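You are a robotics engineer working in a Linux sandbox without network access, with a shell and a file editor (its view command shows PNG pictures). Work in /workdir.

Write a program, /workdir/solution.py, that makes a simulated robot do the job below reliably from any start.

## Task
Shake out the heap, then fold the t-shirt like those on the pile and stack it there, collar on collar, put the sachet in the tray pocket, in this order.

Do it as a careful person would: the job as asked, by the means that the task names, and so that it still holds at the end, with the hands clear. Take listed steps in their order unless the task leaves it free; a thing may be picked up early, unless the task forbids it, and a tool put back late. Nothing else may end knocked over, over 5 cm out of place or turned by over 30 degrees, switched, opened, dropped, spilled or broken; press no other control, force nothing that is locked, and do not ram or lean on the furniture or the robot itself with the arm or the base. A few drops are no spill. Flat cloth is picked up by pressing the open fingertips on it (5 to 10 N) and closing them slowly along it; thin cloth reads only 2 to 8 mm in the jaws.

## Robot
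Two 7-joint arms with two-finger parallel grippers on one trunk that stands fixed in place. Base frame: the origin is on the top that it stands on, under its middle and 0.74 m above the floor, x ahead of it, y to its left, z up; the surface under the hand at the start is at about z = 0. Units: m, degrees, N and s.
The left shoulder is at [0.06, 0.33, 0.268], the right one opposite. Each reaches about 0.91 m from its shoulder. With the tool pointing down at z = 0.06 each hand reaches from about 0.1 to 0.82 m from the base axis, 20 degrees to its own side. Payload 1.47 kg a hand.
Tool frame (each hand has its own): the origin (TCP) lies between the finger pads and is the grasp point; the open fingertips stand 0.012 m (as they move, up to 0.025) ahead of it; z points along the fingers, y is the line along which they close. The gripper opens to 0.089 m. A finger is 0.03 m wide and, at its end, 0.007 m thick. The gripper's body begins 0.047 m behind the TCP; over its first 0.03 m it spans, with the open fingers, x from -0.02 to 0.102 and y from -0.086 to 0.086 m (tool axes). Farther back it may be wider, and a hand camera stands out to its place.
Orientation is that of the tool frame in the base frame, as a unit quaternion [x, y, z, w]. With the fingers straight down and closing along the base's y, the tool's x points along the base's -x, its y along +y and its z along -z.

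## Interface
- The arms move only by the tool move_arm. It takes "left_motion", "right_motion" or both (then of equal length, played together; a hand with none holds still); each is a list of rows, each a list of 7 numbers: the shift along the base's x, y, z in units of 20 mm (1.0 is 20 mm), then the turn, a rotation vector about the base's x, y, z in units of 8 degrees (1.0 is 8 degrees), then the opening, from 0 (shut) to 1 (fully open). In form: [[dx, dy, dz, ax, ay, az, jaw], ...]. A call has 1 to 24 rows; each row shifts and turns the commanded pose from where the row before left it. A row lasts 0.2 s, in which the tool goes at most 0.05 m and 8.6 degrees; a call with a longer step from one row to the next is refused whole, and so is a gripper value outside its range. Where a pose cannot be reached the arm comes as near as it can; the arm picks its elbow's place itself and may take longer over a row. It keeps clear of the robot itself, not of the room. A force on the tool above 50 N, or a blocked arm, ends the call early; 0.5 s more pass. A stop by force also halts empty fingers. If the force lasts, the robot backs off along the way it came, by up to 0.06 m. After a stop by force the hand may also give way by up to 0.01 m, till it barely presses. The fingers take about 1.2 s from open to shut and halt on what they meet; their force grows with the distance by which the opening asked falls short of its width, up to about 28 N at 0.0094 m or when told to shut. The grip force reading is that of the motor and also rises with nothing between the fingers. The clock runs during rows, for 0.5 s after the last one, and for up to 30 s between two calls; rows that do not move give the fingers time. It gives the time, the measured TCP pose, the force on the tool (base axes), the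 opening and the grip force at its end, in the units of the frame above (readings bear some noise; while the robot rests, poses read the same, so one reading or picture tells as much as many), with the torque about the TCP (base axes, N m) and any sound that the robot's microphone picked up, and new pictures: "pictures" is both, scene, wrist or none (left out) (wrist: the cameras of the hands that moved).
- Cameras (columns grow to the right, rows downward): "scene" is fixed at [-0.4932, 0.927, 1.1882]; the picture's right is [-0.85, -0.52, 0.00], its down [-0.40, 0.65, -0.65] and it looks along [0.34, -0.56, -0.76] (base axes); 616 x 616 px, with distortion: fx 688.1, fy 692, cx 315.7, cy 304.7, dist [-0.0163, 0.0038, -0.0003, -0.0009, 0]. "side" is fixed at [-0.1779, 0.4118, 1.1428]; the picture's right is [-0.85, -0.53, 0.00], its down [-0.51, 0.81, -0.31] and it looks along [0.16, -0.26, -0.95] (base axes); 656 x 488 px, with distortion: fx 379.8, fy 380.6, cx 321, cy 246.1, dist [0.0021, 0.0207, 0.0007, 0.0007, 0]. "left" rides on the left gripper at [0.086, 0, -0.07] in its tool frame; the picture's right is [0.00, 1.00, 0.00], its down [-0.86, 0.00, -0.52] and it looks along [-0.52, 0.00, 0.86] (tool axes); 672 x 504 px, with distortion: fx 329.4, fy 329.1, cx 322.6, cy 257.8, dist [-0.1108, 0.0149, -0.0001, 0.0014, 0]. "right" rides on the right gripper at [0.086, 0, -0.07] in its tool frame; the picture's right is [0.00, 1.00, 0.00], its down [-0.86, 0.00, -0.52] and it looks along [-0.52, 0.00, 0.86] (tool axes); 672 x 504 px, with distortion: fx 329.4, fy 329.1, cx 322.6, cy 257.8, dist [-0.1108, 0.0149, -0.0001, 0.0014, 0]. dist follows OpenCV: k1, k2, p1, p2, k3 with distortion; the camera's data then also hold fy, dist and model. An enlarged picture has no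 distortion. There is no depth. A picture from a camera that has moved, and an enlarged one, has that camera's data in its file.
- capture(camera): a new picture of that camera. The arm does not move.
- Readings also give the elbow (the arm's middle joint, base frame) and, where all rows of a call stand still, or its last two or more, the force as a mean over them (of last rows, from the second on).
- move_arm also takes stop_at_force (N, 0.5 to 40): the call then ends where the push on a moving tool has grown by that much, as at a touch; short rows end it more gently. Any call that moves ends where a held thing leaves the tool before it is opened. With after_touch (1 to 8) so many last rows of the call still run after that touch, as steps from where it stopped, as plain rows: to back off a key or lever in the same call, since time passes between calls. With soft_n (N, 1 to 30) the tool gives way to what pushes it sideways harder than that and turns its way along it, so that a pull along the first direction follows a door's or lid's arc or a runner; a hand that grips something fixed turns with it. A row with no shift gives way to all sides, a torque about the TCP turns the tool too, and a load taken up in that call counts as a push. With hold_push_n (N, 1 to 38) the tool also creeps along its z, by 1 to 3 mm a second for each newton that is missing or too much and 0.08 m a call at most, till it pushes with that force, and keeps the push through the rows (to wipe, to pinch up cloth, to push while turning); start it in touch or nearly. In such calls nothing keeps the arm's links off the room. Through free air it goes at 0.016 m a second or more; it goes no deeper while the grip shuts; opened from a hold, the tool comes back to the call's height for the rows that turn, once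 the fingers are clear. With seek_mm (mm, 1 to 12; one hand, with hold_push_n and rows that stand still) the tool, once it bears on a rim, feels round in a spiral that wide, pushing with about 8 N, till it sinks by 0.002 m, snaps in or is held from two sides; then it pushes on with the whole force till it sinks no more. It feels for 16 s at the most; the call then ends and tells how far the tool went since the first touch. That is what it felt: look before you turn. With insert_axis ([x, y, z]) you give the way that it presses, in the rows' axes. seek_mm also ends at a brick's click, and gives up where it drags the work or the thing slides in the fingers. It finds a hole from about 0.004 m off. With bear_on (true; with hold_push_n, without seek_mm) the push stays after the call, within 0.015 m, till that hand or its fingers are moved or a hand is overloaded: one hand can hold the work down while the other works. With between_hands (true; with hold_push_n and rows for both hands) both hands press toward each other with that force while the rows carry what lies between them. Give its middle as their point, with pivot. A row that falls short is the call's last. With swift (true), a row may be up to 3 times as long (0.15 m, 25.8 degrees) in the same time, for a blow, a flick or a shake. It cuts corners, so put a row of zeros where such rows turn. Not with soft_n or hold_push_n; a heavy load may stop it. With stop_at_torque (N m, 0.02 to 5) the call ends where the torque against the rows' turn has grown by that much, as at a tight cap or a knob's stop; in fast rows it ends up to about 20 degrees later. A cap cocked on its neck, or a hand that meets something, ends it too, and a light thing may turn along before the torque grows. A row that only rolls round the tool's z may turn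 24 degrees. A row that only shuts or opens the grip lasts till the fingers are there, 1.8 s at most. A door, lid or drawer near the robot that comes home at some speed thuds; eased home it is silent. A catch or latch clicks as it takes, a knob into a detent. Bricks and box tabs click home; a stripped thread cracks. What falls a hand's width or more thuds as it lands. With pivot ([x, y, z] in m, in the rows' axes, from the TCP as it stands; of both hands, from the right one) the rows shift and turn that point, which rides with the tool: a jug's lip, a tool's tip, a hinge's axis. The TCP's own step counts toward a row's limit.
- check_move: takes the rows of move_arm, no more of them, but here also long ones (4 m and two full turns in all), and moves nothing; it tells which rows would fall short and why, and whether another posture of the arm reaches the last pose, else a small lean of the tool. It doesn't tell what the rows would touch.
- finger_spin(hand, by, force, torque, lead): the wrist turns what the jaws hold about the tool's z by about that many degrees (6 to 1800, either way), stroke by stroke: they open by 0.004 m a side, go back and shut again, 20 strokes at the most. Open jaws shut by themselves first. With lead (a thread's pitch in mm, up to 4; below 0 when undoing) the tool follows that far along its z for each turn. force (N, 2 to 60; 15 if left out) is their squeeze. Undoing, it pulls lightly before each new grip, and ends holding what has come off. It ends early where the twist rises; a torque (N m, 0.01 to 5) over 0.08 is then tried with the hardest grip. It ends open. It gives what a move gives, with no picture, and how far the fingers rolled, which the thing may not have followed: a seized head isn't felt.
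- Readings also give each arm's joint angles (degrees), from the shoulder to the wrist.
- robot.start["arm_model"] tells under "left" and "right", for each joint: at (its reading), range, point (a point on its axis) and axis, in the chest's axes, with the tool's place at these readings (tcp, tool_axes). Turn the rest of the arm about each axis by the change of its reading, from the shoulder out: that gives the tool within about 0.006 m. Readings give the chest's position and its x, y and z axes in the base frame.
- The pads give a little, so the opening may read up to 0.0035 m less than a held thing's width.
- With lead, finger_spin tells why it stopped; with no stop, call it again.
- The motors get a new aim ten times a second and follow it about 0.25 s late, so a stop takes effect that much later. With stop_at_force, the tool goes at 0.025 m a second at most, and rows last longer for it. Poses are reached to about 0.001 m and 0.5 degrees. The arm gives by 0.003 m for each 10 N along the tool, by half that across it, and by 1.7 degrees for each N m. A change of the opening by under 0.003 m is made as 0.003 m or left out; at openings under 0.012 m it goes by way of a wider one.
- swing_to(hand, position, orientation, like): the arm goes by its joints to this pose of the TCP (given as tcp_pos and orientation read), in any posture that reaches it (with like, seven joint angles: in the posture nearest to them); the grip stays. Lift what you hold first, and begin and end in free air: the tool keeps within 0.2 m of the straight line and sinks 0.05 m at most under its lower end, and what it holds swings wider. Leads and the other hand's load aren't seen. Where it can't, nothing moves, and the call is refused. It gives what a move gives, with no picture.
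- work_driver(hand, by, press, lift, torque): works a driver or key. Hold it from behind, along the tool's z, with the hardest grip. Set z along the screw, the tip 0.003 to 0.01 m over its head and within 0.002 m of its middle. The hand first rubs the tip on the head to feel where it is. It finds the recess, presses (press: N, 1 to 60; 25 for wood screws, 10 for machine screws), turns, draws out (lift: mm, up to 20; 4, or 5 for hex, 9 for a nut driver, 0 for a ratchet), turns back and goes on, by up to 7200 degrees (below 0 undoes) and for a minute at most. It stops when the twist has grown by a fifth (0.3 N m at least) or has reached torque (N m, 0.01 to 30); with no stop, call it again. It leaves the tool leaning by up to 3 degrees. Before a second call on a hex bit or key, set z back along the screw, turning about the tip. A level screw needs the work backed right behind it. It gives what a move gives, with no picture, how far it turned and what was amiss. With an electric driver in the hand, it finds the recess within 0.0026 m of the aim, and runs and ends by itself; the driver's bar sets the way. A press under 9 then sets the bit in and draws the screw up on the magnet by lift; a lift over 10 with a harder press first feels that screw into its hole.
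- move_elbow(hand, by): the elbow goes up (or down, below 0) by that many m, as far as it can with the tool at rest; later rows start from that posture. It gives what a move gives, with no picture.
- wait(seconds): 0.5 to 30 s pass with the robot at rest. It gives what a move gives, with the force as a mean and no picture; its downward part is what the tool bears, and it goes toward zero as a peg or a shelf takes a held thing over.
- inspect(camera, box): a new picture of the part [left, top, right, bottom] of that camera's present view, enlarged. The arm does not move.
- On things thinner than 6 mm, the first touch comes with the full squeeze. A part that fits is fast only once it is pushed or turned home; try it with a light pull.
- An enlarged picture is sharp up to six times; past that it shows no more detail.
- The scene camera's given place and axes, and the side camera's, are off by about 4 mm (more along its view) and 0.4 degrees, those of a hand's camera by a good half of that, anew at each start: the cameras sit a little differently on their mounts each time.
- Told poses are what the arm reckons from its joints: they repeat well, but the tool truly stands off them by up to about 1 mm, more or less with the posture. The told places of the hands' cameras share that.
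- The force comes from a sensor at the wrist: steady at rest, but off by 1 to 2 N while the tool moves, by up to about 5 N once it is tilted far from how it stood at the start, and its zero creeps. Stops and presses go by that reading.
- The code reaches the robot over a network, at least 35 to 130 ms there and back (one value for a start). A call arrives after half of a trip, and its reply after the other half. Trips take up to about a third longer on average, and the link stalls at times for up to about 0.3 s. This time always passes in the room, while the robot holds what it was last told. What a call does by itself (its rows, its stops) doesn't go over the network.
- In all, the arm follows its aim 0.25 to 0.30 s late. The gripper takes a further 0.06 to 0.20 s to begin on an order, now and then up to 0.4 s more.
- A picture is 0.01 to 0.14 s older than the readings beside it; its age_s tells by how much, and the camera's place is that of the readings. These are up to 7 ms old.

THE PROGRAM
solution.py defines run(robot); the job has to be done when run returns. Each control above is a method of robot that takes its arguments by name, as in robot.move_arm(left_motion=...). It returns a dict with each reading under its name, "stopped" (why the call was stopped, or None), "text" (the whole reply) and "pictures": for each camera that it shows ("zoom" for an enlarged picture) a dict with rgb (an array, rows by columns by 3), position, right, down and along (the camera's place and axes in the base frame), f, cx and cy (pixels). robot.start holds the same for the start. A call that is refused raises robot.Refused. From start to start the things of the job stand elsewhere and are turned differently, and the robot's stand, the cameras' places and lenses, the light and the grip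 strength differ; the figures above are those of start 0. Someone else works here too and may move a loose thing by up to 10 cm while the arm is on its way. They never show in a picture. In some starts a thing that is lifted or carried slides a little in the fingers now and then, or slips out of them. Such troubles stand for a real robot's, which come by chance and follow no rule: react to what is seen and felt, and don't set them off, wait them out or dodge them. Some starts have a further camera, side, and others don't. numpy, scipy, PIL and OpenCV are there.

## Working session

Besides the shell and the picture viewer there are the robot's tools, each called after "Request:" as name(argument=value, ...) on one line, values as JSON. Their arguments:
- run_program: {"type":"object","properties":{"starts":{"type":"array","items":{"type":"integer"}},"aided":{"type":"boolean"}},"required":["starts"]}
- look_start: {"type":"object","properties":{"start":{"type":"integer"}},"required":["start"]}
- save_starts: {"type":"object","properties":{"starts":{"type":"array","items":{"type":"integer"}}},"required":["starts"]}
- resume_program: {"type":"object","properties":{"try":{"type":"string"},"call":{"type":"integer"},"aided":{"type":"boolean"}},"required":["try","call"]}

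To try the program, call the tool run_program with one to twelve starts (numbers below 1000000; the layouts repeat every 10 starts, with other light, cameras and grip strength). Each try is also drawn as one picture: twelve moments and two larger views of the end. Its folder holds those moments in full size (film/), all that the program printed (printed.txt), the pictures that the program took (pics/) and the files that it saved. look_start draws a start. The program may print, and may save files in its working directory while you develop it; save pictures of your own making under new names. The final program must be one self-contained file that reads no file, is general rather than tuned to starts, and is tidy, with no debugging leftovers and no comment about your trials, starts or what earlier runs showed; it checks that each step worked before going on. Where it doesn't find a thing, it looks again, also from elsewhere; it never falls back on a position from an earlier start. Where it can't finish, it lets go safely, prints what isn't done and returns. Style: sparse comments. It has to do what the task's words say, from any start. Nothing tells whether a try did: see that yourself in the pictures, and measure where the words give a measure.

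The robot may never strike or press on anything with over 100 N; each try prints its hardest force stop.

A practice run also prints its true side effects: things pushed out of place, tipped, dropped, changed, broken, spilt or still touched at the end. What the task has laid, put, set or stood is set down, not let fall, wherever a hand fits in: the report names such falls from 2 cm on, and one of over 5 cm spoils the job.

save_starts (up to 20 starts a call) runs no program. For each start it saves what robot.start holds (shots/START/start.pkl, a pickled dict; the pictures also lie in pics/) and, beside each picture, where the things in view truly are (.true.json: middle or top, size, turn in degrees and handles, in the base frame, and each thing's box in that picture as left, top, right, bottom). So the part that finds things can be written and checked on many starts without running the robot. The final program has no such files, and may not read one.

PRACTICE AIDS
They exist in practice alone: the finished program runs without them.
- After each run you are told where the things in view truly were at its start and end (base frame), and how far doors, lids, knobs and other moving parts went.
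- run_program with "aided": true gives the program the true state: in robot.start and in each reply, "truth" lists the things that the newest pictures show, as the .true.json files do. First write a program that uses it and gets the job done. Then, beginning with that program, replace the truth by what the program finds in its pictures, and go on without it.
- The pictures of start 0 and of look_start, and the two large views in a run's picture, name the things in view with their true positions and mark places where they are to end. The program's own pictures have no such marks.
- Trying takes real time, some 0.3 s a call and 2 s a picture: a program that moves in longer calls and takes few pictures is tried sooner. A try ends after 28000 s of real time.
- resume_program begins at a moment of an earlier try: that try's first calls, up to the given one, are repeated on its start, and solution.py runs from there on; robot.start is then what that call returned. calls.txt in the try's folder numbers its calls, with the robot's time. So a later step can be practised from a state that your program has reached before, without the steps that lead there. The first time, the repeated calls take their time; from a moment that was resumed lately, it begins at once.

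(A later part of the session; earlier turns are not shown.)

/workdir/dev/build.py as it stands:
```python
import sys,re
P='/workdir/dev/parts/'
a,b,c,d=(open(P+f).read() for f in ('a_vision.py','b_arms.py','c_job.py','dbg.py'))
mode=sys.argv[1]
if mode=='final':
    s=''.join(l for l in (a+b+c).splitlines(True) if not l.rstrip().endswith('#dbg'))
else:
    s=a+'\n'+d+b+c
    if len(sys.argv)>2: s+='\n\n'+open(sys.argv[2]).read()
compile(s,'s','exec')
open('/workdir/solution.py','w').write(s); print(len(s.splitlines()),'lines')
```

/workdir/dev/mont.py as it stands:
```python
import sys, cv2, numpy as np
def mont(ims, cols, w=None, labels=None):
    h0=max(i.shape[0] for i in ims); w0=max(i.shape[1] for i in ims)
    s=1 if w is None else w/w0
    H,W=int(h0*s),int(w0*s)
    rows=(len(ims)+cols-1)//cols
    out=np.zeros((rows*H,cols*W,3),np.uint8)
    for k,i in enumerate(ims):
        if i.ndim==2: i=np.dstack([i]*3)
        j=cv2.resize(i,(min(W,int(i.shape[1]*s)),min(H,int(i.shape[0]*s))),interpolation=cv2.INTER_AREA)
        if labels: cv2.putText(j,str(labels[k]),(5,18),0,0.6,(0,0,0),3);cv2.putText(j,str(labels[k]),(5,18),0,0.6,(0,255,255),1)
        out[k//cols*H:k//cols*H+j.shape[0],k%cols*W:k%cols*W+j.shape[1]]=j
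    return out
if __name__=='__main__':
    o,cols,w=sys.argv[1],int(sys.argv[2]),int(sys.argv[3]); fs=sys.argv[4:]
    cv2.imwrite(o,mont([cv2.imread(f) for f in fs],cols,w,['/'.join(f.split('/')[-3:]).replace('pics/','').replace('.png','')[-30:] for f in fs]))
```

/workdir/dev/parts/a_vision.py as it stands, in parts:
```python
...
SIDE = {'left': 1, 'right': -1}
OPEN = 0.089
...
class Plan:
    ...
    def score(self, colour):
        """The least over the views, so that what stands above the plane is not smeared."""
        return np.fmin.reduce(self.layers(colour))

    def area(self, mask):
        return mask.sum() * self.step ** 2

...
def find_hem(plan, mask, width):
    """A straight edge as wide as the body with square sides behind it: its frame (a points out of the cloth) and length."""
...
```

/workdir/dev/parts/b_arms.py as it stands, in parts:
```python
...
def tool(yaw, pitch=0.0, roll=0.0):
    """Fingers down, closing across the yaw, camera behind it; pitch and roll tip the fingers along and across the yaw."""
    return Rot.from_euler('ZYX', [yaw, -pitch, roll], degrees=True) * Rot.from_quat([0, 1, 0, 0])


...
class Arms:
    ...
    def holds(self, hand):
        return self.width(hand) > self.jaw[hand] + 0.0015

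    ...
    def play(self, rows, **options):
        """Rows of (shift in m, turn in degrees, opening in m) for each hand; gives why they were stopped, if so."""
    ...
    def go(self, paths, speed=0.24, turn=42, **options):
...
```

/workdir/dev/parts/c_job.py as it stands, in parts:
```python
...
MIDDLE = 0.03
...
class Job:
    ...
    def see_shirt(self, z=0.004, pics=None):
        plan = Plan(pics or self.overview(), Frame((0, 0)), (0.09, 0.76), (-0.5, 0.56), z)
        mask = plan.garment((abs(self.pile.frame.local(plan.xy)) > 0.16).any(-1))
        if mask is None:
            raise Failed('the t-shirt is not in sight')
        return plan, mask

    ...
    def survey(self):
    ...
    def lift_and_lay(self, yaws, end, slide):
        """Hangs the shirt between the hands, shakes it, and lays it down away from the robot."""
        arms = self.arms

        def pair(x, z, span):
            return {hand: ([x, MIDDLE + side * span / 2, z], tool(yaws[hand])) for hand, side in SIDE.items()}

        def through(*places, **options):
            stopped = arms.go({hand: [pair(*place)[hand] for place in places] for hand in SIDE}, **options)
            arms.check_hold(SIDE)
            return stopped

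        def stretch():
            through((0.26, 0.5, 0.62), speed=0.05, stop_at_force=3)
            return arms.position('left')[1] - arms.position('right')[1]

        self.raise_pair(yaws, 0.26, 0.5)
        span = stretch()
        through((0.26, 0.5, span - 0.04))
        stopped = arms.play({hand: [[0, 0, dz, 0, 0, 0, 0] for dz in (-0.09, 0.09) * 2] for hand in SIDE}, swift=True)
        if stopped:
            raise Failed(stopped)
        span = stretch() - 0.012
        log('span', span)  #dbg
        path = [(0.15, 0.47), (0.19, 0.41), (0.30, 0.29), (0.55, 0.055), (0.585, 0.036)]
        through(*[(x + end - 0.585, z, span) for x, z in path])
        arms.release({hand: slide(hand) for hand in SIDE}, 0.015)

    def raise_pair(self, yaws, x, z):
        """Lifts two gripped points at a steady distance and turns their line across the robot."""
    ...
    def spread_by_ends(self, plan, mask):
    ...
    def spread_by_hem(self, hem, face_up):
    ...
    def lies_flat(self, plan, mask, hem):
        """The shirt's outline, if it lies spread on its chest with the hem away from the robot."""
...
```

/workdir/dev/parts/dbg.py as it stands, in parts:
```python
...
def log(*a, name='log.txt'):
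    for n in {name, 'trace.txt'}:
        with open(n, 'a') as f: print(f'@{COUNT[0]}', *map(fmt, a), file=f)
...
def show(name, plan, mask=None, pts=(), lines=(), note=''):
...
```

View /workdir/view/a.jpg

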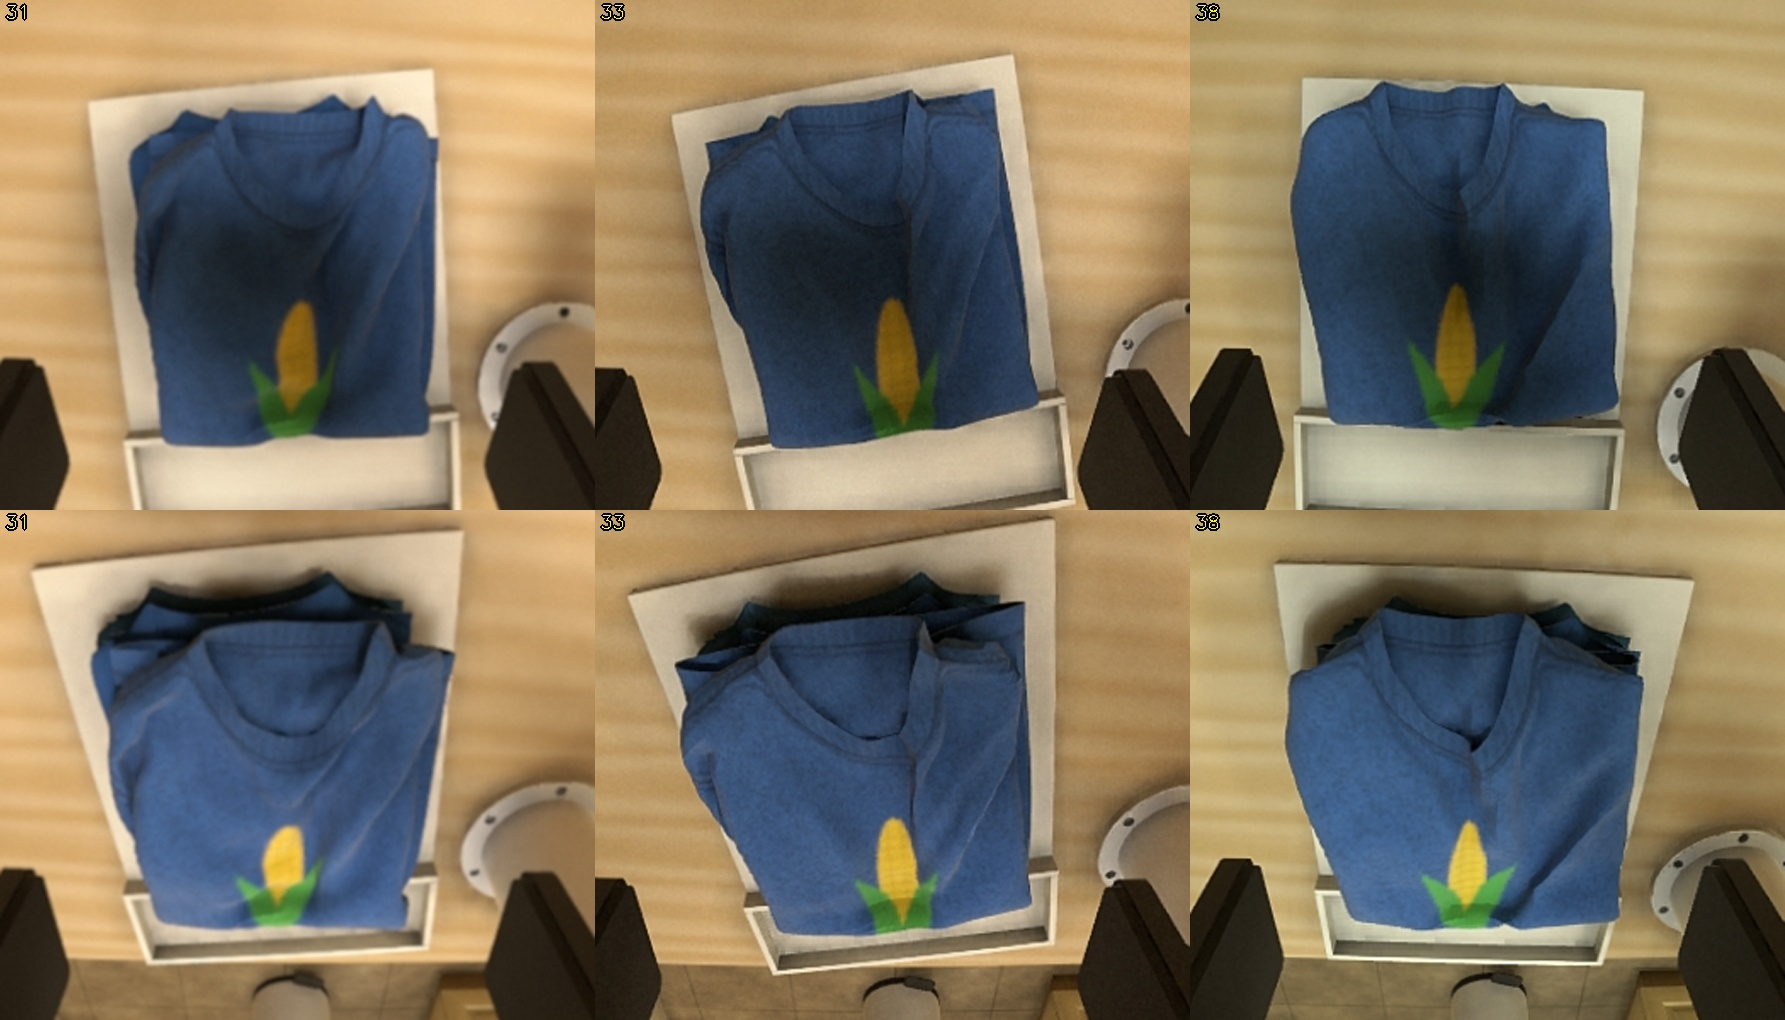

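```bash
cd /workdir; ls runs/005_start4/pics/*.png | tr '\n' ' '; ls runs/017_start34/film | tr '\n' ' '; python - <<'E'
import sys,glob,cv2
sys.path.insert(0,'dev')
from mont import mont
fs=sorted(glob.glob('runs/005_start4/pics/02[0-3]*.png'))[:6]+['runs/017_start36/d04_spread.jpg','runs/017_start36/d03_heap.jpg','runs/017_start39/d03_heap.jpg','runs/017_start31/d05_spread.jpg','runs/017_start38/d05_spread.jpg','runs/017_start34/d06_spread.jpg']
cv2.imwrite('view/a.jpg',mont([cv2.imread(f) for f in fs],4,470,labels=[f[5:] for f in fs]))
E
```

```text
runs/005_start4/pics/017_side.png runs/005_start4/pics/019_left.png runs/005_start4/pics/019_right.png runs/005_start4/pics/021_left.png runs/005_start4/pics/021_right.png runs/005_start4/pics/022_left.png runs/005_start4/pics/022_right.png runs/005_start4/pics/022_scene.png runs/005_start4/pics/023_left.png runs/005_start4/pics/023_right.png runs/005_start4/pics/023_scene.png runs/005_start4/pics/024_left.png runs/005_start4/pics/024_right.png runs/005_start4/pics/024_scene.png runs/005_start4/pics/025_left.png runs/005_start4/pics/025_right.png runs/005_start4/pics/025_scene.png 00_0s.png 01_15s.png 02_30s.png 03_48s.png 04_62s.png 05_78s.png 06_87s.png 07_100s.png 08_117s.png 09_133s.png 10_151s.png 11_161s.png 
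```

View /workdir/view/a.jpg

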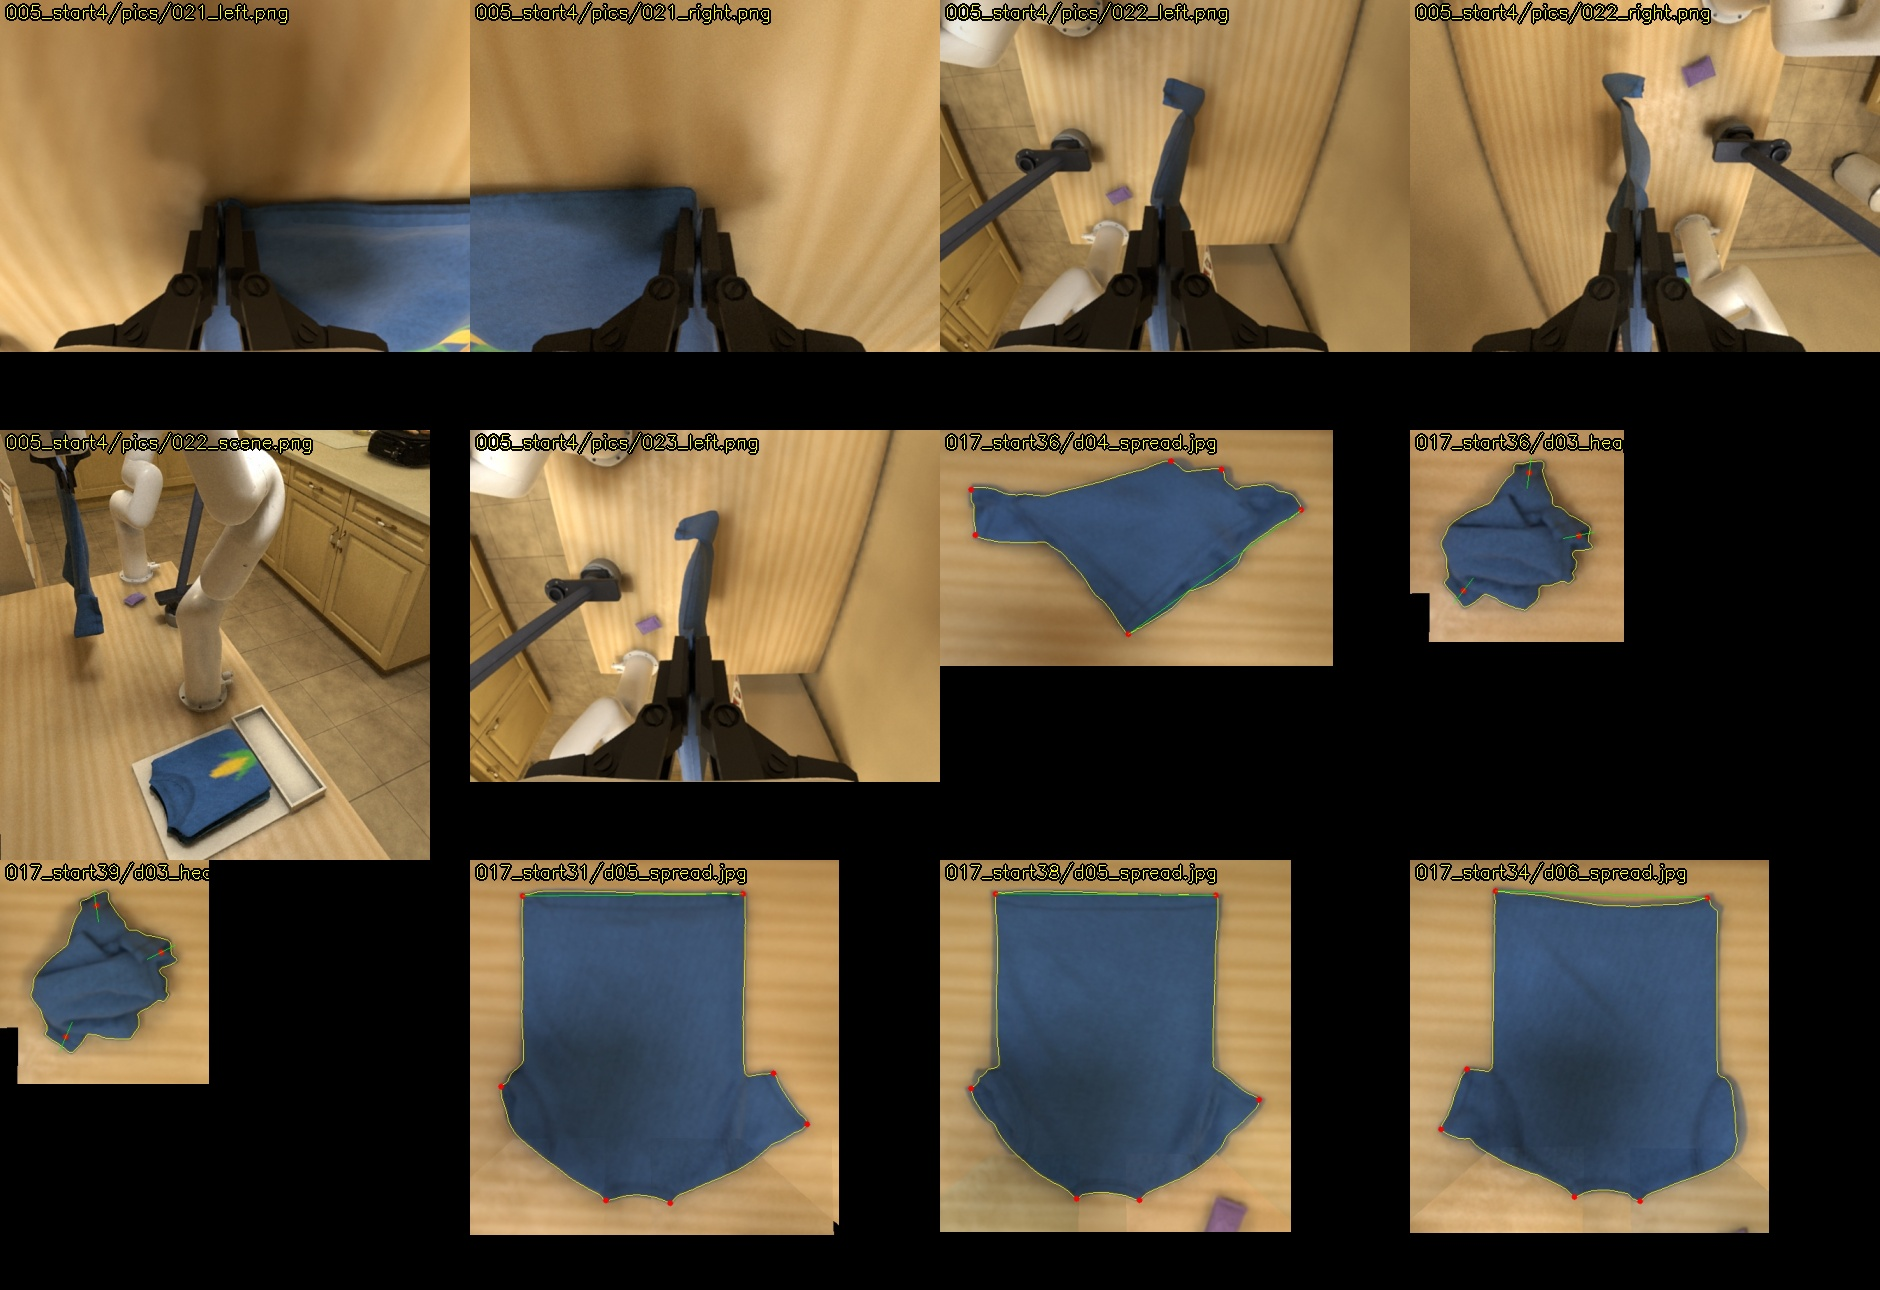

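```bash
cd /workdir; python - <<'E'
p='dev/parts/b_arms.py'; s=open(p).read()
s=s.replace("self.jaw[hand] + 0.0015","self.jaw[hand] + 0.001")
open(p,'w').write(s)
p='dev/parts/c_job.py'; s=open(p).read()
s=s.replace("""        path = [(0.15, 0.47), (0.19, 0.41), (0.30, 0.29), (0.55, 0.055), (0.585, 0.036)]
        through(*[(x + end - 0.585, z, span) for x, z in path])
""","""        path = [(0.15, 0.47), (0.19, 0.41), (0.30, 0.29), (0.55, 0.055), (0.585, 0.036)]
        if getattr(self, 'lay', None): self.lay(self, span, end, yaws)  #dbg
        else:  #dbg
            through(*[(x + end - 0.585, z, span) for x, z in path])
""")
open(p,'w').write(s)
E
cat > /tmp/x.py <<'E'
def P(job, span, yaws, pts, **k):
    job.arms.go({h: [([p[0], MIDDLE + s * span / 2 + (p[2] if len(p) > 2 else 0), p[1]], tool(yaws[h])) for p in pts] for h, s in SIDE.items()}, **k)
def vB(job, span, end, yaws): P(job, span, yaws, [(0.15, 0.47), (0.155, 0.39), (0.32, 0.365), (end - 0.035, 0.07), (end, 0.036)])
def vD(job, span, end, yaws): P(job, span, yaws, [(0.15, 0.47), (0.17, 0.34), (0.38, 0.31), (end - 0.035, 0.08), (end, 0.036)])
def vC(job, span, end, yaws):
    P(job, span, yaws, [(0.15, 0.47)])
    P(job, span, yaws, [(0.27, 0.40), (0.39, 0.32), (0.48, 0.21), (end - 0.05, 0.08)], speed=0.745, swift=True)
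    P(job, span, yaws, [(end, 0.036)])
def vE(job, span, end, yaws):
    P(job, span, yaws, [(0.15, 0.47), (0.16, 0.40), (0.21, 0.37, 0.06), (0.29, 0.34, -0.05), (0.34, 0.31, 0), (end - 0.035, 0.07), (end, 0.036)])
def vF(job, span, end, yaws):
    P(job, span, yaws, [(0.15, 0.47), (0.19, 0.41), (0.30, 0.29), (end - 0.09, 0.10)])
    rows = [[0, 0, 0.14], [0, 0, 0.11], [0.01, 0, -0.14], [0.02, 0, -0.13]]
    job.arms.play({h: [r + [0] * 4 for r in rows] for h in SIDE}, swift=True)
    P(job, span, yaws, [(end, 0.036)])
def run(robot):
    job = Job(robot); a = job.arms
    a.go({'left': [(None, None, 0)]}); a.go({'left': [(None, None, OPEN)]})
    job.survey()
    k = int(robot.start['left_tcp_pos'][0] * 1e4 + job.pile.frame.origin[1] * 1e4)
    V = [vB, vC, vD, vE, vF]; last = None
    for n in range(6):
        plan, mask = job.see_shirt()
        hem = find_hem(plan, mask, 0.315)
        up = plan.area(mask & (plan.score(motif) > 0)) > 0.0003
        show('spread' + (last or ''), plan, mask)
        if last and hem:
            log('RES', last, n); job.lies_flat(plan, mask, hem)
        if n == 5: break
        if hem:
            job.lay = V[(k + n) % 5]; last = job.lay.__name__ + ('up' if up else '')
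            try: job.spread_by_hem(hem, up)
            except Failed as e: log('FAIL', e); return
        else:
            job.lay = None; last = None; job.spread_by_ends(plan, mask)
E
python dev/build.py dev /tmp/x.py
```

```text
826 lines
```

Request:
run_program(starts=[40,41,42,43,44,45,46,47,48,49])

```text
start 40: the program ran to its end; ended at 231 s after 104 calls; force stops 0; side effects: none; picture: runs/018_start40/film.png
truly, at the start (base frame, m): blue t-shirt middle [0.323, -0.261, 0.028], its own corners (two of the hem, then the upper outer ends) [[0.26, -0.244, 0.002], [0.29, -0.331, 0.002], [0.32, -0.357, 0.001], [0.278, -0.179, 0.001]], the middle of its top edge [0.423, -0.28, 0.002], 20% lying open; sachet middle [0.075, -0.155, 0.011], turned -110.0 degrees; tray pocket top [0.001, 0.541, 0.008], turned 92.0 degrees; crank wheel middle [0.434, 0.2, 0.775], turned -90.0 degrees; lid board middle [0.519, 0.135, 0.746], turned -90.0 degrees
truly, at the end (base frame, m): blue t-shirt middle [0.48, 0.022, 0.008], its own corners (two of the hem, then the upper outer ends) [[0.623, 0.188, 0.003], [0.636, -0.123, 0.002], [0.418, -0.114, 0.001], [0.438, 0.215, 0.001]], the middle of its top edge [0.316, 0.015, 0.002], 69% lying open; sachet middle [0.075, -0.155, 0.011], turned -110.0 degrees; tray pocket top [0.001, 0.541, 0.008], turned 92.0 degrees; crank wheel middle [0.434, 0.2, 0.775], turned -90.0 degrees; lid board middle [0.519, 0.135, 0.746], turned -90.0 degrees

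start 41: the program ran to its end; ended at 113 s after 52 calls; force stops 1, the hardest at 50 N; side effects: none; picture: runs/018_start41/film.png
truly, at the start (base frame, m): blue t-shirt middle [0.325, -0.181, 0.028], its own corners (two of the hem, then the upper outer ends) [[0.259, -0.176, 0.002], [0.305, -0.256, 0.002], [0.34, -0.276, 0.001], [0.265, -0.109, 0.001]], the middle of its top edge [0.426, -0.181, 0.002], 21% lying open; sachet middle [0.081, -0.141, 0.011], turned -115.0 degrees; tray pocket top [-0.014, 0.533, 0.008], turned 95.0 degrees
truly, at the end (base frame, m): blue t-shirt middle [0.405, 0.019, 0.004], its own corners (two of the hem, then the upper outer ends) [[0.625, 0.182, 0.015], [0.629, -0.122, 0.011], [0.271, -0.121, 0.016], [0.268, 0.172, 0.022]], the middle of its top edge [0.206, 0.01, 0.002], 92% lying open; sachet middle [0.081, -0.141, 0.011], turned -115.0 degrees; tray pocket top [-0.014, 0.533, 0.008], turned 95.0 degrees

start 42: the program crashed; ended at 63 s after 33 calls; force stops 0; side effects: none; picture: runs/018_start42/film.png
truly, at the start (base frame, m): blue t-shirt middle [0.322, -0.241, 0.028], its own corners (two of the hem, then the upper outer ends) [[0.263, -0.212, 0.002], [0.276, -0.303, 0.002], [0.301, -0.335, 0.001], [0.293, -0.152, 0.001]], the middle of its top edge [0.417, -0.279, 0.002], 20% lying open; sachet middle [0.063, -0.142, 0.011], turned -123.0 degrees; tray pocket top [0.008, 0.574, 0.008], turned 88.0 degrees; lid board middle [0.519, 0.135, 0.746], turned -90.0 degrees
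truly, at the end (base frame, m): blue t-shirt middle [0.501, 0.104, 0.013], its own corners (two of the hem, then the upper outer ends) [[0.362, 0.142, 0.002], [0.397, 0.081, 0.011], [0.549, -0.05, 0.007], [0.56, 0.218, 0.001]], the middle of its top edge [0.416, 0.03, 0.007], 39% lying open; sachet middle [0.063, -0.142, 0.011], turned -123.0 degrees; tray pocket top [0.008, 0.574, 0.008], turned 88.0 degrees; lid board middle [0.519, 0.135, 0.746], turned -90.0 degrees
Traceback (most recent call last):
  File "solution.py", line 826, in run
    job.lay = None; last = None; job.spread_by_ends(plan, mask)
                                 ~~~~~~~~~~~~~~~~~~^^^^^^^^^^^^
  File "solution.py", line 640, in spread_by_ends
    plan, mask = self.see_shirt(0.012, [self.arms.look(hand, [min(middle[0], 0.36), max(middle[1] - 0.03, -0.28), 0], 0.5)])
                                        ~~~~~~~~~~~~~~^^^^^^^^^^^^^^^^^^^^^^^^^^^^^^^^^^^^^^^^^^^^^^^^^^^^^^^^^^^^^^^^^^^^
  File "solution.py", line 506, in look
    self.swing(hand, *self.viewpoint(*view))
    ~~~~~~~~~~^^^^^^^^^^^^^^^^^^^^^^^^^^^^^^
  File "solution.py", line 484, in swing
    raise Failed(f'no way for the {hand} arm: {refusal}') from None
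<run_path>.Failed: no way for the left arm: it found no way there; nothing moved

start 43: the program ran to its end; ended at 152 s after 71 calls; force stops 1, the hardest at 50 N; side effects: none; picture: runs/018_start43/film.png
truly, at the start (base frame, m): blue t-shirt middle [0.326, -0.269, 0.028], its own corners (two of the hem, then the upper outer ends) [[0.264, -0.249, 0.002], [0.289, -0.337, 0.002], [0.318, -0.366, 0.001], [0.286, -0.185, 0.001]], the middle of its top edge [0.425, -0.294, 0.002], 20% lying open; sachet middle [0.097, -0.112, 0.011], turned -103.0 degrees; tray pocket top [-0.013, 0.545, 0.008], turned 100.0 degrees
truly, at the end (base frame, m): blue t-shirt middle [0.417, 0.016, 0.005], its own corners (two of the hem, then the upper outer ends) [[0.647, 0.17, 0.01], [0.635, -0.137, 0.015], [0.352, -0.18, 0.001], [0.346, 0.215, 0.001]], the middle of its top edge [0.214, 0.015, 0.002], 92% lying open; sachet middle [0.097, -0.112, 0.011], turned -103.0 degrees; tray pocket top [-0.013, 0.545, 0.008], turned 100.0 degrees

start 44: the program ran to its end; ended at 231 s after 102 calls; force stops 0; side effects: none; picture: runs/018_start44/film.png
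truly, at the start (base frame, m): blue t-shirt middle [0.336, -0.162, 0.028], its own corners (two of the hem, then the upper outer ends) [[0.272, -0.146, 0.002], [0.304, -0.233, 0.002], [0.335, -0.259, 0.001], [0.289, -0.081, 0.001]], the middle of its top edge [0.436, -0.179, 0.002], 20% lying open; sachet middle [0.11, -0.163, 0.011], turned -64.0 degrees; tray pocket top [-0.015, 0.571, 0.008], turned 93.0 degrees
truly, at the end (base frame, m): blue t-shirt middle [0.422, 0.034, 0.006], its own corners (two of the hem, then the upper outer ends) [[0.62, 0.192, 0.01], [0.611, -0.125, 0.002], [0.299, -0.109, 0.02], [0.333, 0.191, 0.001]], the middle of its top edge [0.229, 0.021, 0.002], 86% lying open; sachet middle [0.11, -0.163, 0.011], turned -64.0 degrees; tray pocket top [-0.015, 0.571, 0.008], turned 93.0 degrees; lid board middle [0.519, 0.135, 0.746], turned -90.0 degrees

start 45: the program ran to its end; ended at 213 s after 102 calls; force stops 0; side effects: none; picture: runs/018_start45/film.png
truly, at the start (base frame, m): blue t-shirt middle [0.339, -0.179, 0.028], its own corners (two of the hem, then the upper outer ends) [[0.278, -0.157, 0.002], [0.3, -0.246, 0.002], [0.329, -0.275, 0.001], [0.301, -0.094, 0.001]], the middle of its top edge [0.437, -0.206, 0.002], 20% lying open; sachet middle [0.072, -0.156, 0.011], turned -75.0 degrees; tray pocket top [0.022, 0.523, 0.008], turned 106.0 degrees; lid board middle [0.519, 0.135, 0.746], turned -90.0 degrees
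truly, at the end (base frame, m): blue t-shirt middle [0.41, 0.026, 0.005], its own corners (two of the hem, then the upper outer ends) [[0.617, 0.191, 0.002], [0.631, -0.126, 0.004], [0.327, -0.134, 0.001], [0.338, 0.196, 0.001]], the middle of its top edge [0.208, 0.026, 0.002], 92% lying open; sachet middle [0.072, -0.156, 0.011], turned -75.0 degrees; tray pocket top [0.022, 0.523, 0.008], turned 106.0 degrees; crank wheel middle [0.434, 0.2, 0.775], turned -90.0 degrees; lid board middle [0.519, 0.135, 0.746], turned -90.0 degrees

start 46: the program ran to its end; ended at 153 s after 71 calls; force stops 1, the hardest at 50 N; side effects: none; picture: runs/018_start46/film.png
truly, at the start (base frame, m): blue t-shirt middle [0.345, -0.198, 0.028], its own corners (two of the hem, then the upper outer ends) [[0.281, -0.183, 0.002], [0.314, -0.269, 0.002], [0.345, -0.295, 0.001], [0.297, -0.118, 0.001]], the middle of its top edge [0.446, -0.214, 0.002], 20% lying open; sachet middle [0.092, -0.159, 0.011], turned -86.0 degrees; tray pocket top [0.019, 0.575, 0.008], turned 88.0 degrees; lid board middle [0.519, 0.135, 0.746], turned -90.0 degrees
truly, at the end (base frame, m): blue t-shirt middle [0.417, 0.032, 0.004], its own corners (two of the hem, then the upper outer ends) [[0.642, 0.196, 0.005], [0.645, -0.12, 0.009], [0.326, -0.17, 0.008], [0.306, 0.267, 0.001]], the middle of its top edge [0.217, 0.029, 0.002], 98% lying open; sachet middle [0.092, -0.159, 0.011], turned -86.0 degrees; tray pocket top [0.019, 0.575, 0.008], turned 88.0 degrees

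start 47: the program ran to its end; ended at 148 s after 71 calls; force stops 1, the hardest at 50 N; side effects: none; picture: runs/018_start47/film.png
truly, at the start (base frame, m): blue t-shirt middle [0.342, -0.175, 0.028], its own corners (two of the hem, then the upper outer ends) [[0.281, -0.15, 0.002], [0.3, -0.24, 0.002], [0.327, -0.27, 0.001], [0.307, -0.088, 0.001]], the middle of its top edge [0.438, -0.206, 0.002], 21% lying open; sachet middle [0.076, -0.141, 0.011], turned -95.0 degrees; tray pocket top [-0.006, 0.576, 0.008], turned 88.0 degrees
truly, at the end (base frame, m): blue t-shirt middle [0.499, 0.024, 0.01], its own corners (two of the hem, then the upper outer ends) [[0.631, 0.187, 0.005], [0.638, -0.124, 0.009], [0.41, -0.143, 0.016], [0.465, 0.16, 0.001]], the middle of its top edge [0.35, 0.024, 0.002], 61% lying open; sachet middle [0.076, -0.141, 0.011], turned -95.0 degrees; tray pocket top [-0.006, 0.576, 0.008], turned 88.0 degrees

start 48: the program ran to its end; ended at 217 s after 102 calls; force stops 0; side effects: none; picture: runs/018_start48/film.png
truly, at the start (base frame, m): blue t-shirt middle [0.353, -0.16, 0.028], its own corners (two of the hem, then the upper outer ends) [[0.288, -0.159, 0.002], [0.338, -0.236, 0.002], [0.374, -0.255, 0.001], [0.29, -0.092, 0.001]], the middle of its top edge [0.455, -0.155, 0.002], 20% lying open; sachet middle [0.163, -0.142, 0.011], turned -110.0 degrees; tray pocket top [0.025, 0.549, 0.008], turned 88.0 degrees
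truly, at the end (base frame, m): blue t-shirt middle [0.417, 0.029, 0.004], its own corners (two of the hem, then the upper outer ends) [[0.634, 0.18, 0.008], [0.646, -0.114, 0.006], [0.32, -0.133, 0.009], [0.311, 0.188, 0.001]], the middle of its top edge [0.219, 0.011, 0.002], 93% lying open; sachet middle [0.164, -0.144, 0.011], turned -126.0 degrees; tray pocket top [0.025, 0.549, 0.008], turned 88.0 degrees; crank wheel middle [0.484, 0.2, 0.775], turned -90.0 degrees; lid board middle [0.569, 0.135, 0.746], turned -90.0 degrees

start 49: the program ran to its end; ended at 145 s after 69 calls; force stops 1, the hardest at 50 N; side effects: none; picture: runs/018_start49/film.png
truly, at the start (base frame, m): blue t-shirt middle [0.36, -0.195, 0.028], its own corners (two of the hem, then the upper outer ends) [[0.295, -0.198, 0.002], [0.35, -0.272, 0.002], [0.388, -0.288, 0.001], [0.292, -0.131, 0.001]], the middle of its top edge [0.461, -0.182, 0.002], 20% lying open; sachet middle [0.069, -0.125, 0.011], turned -103.0 degrees; tray pocket top [-0.011, 0.545, 0.008], turned 99.0 degrees; lid board middle [0.519, 0.135, 0.746], turned -90.0 degrees
truly, at the end (base frame, m): blue t-shirt middle [0.438, 0.046, 0.008], its own corners (two of the hem, then the upper outer ends) [[0.647, 0.18, 0.017], [0.617, -0.124, 0.018], [0.289, -0.143, 0.013], [0.392, 0.239, 0.006]], the middle of its top edge [0.236, 0.068, 0.011], 81% lying open; sachet middle [0.069, -0.125, 0.011], turned -103.0 degrees; tray pocket top [-0.011, 0.545, 0.008], turned 99.0 degrees
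```

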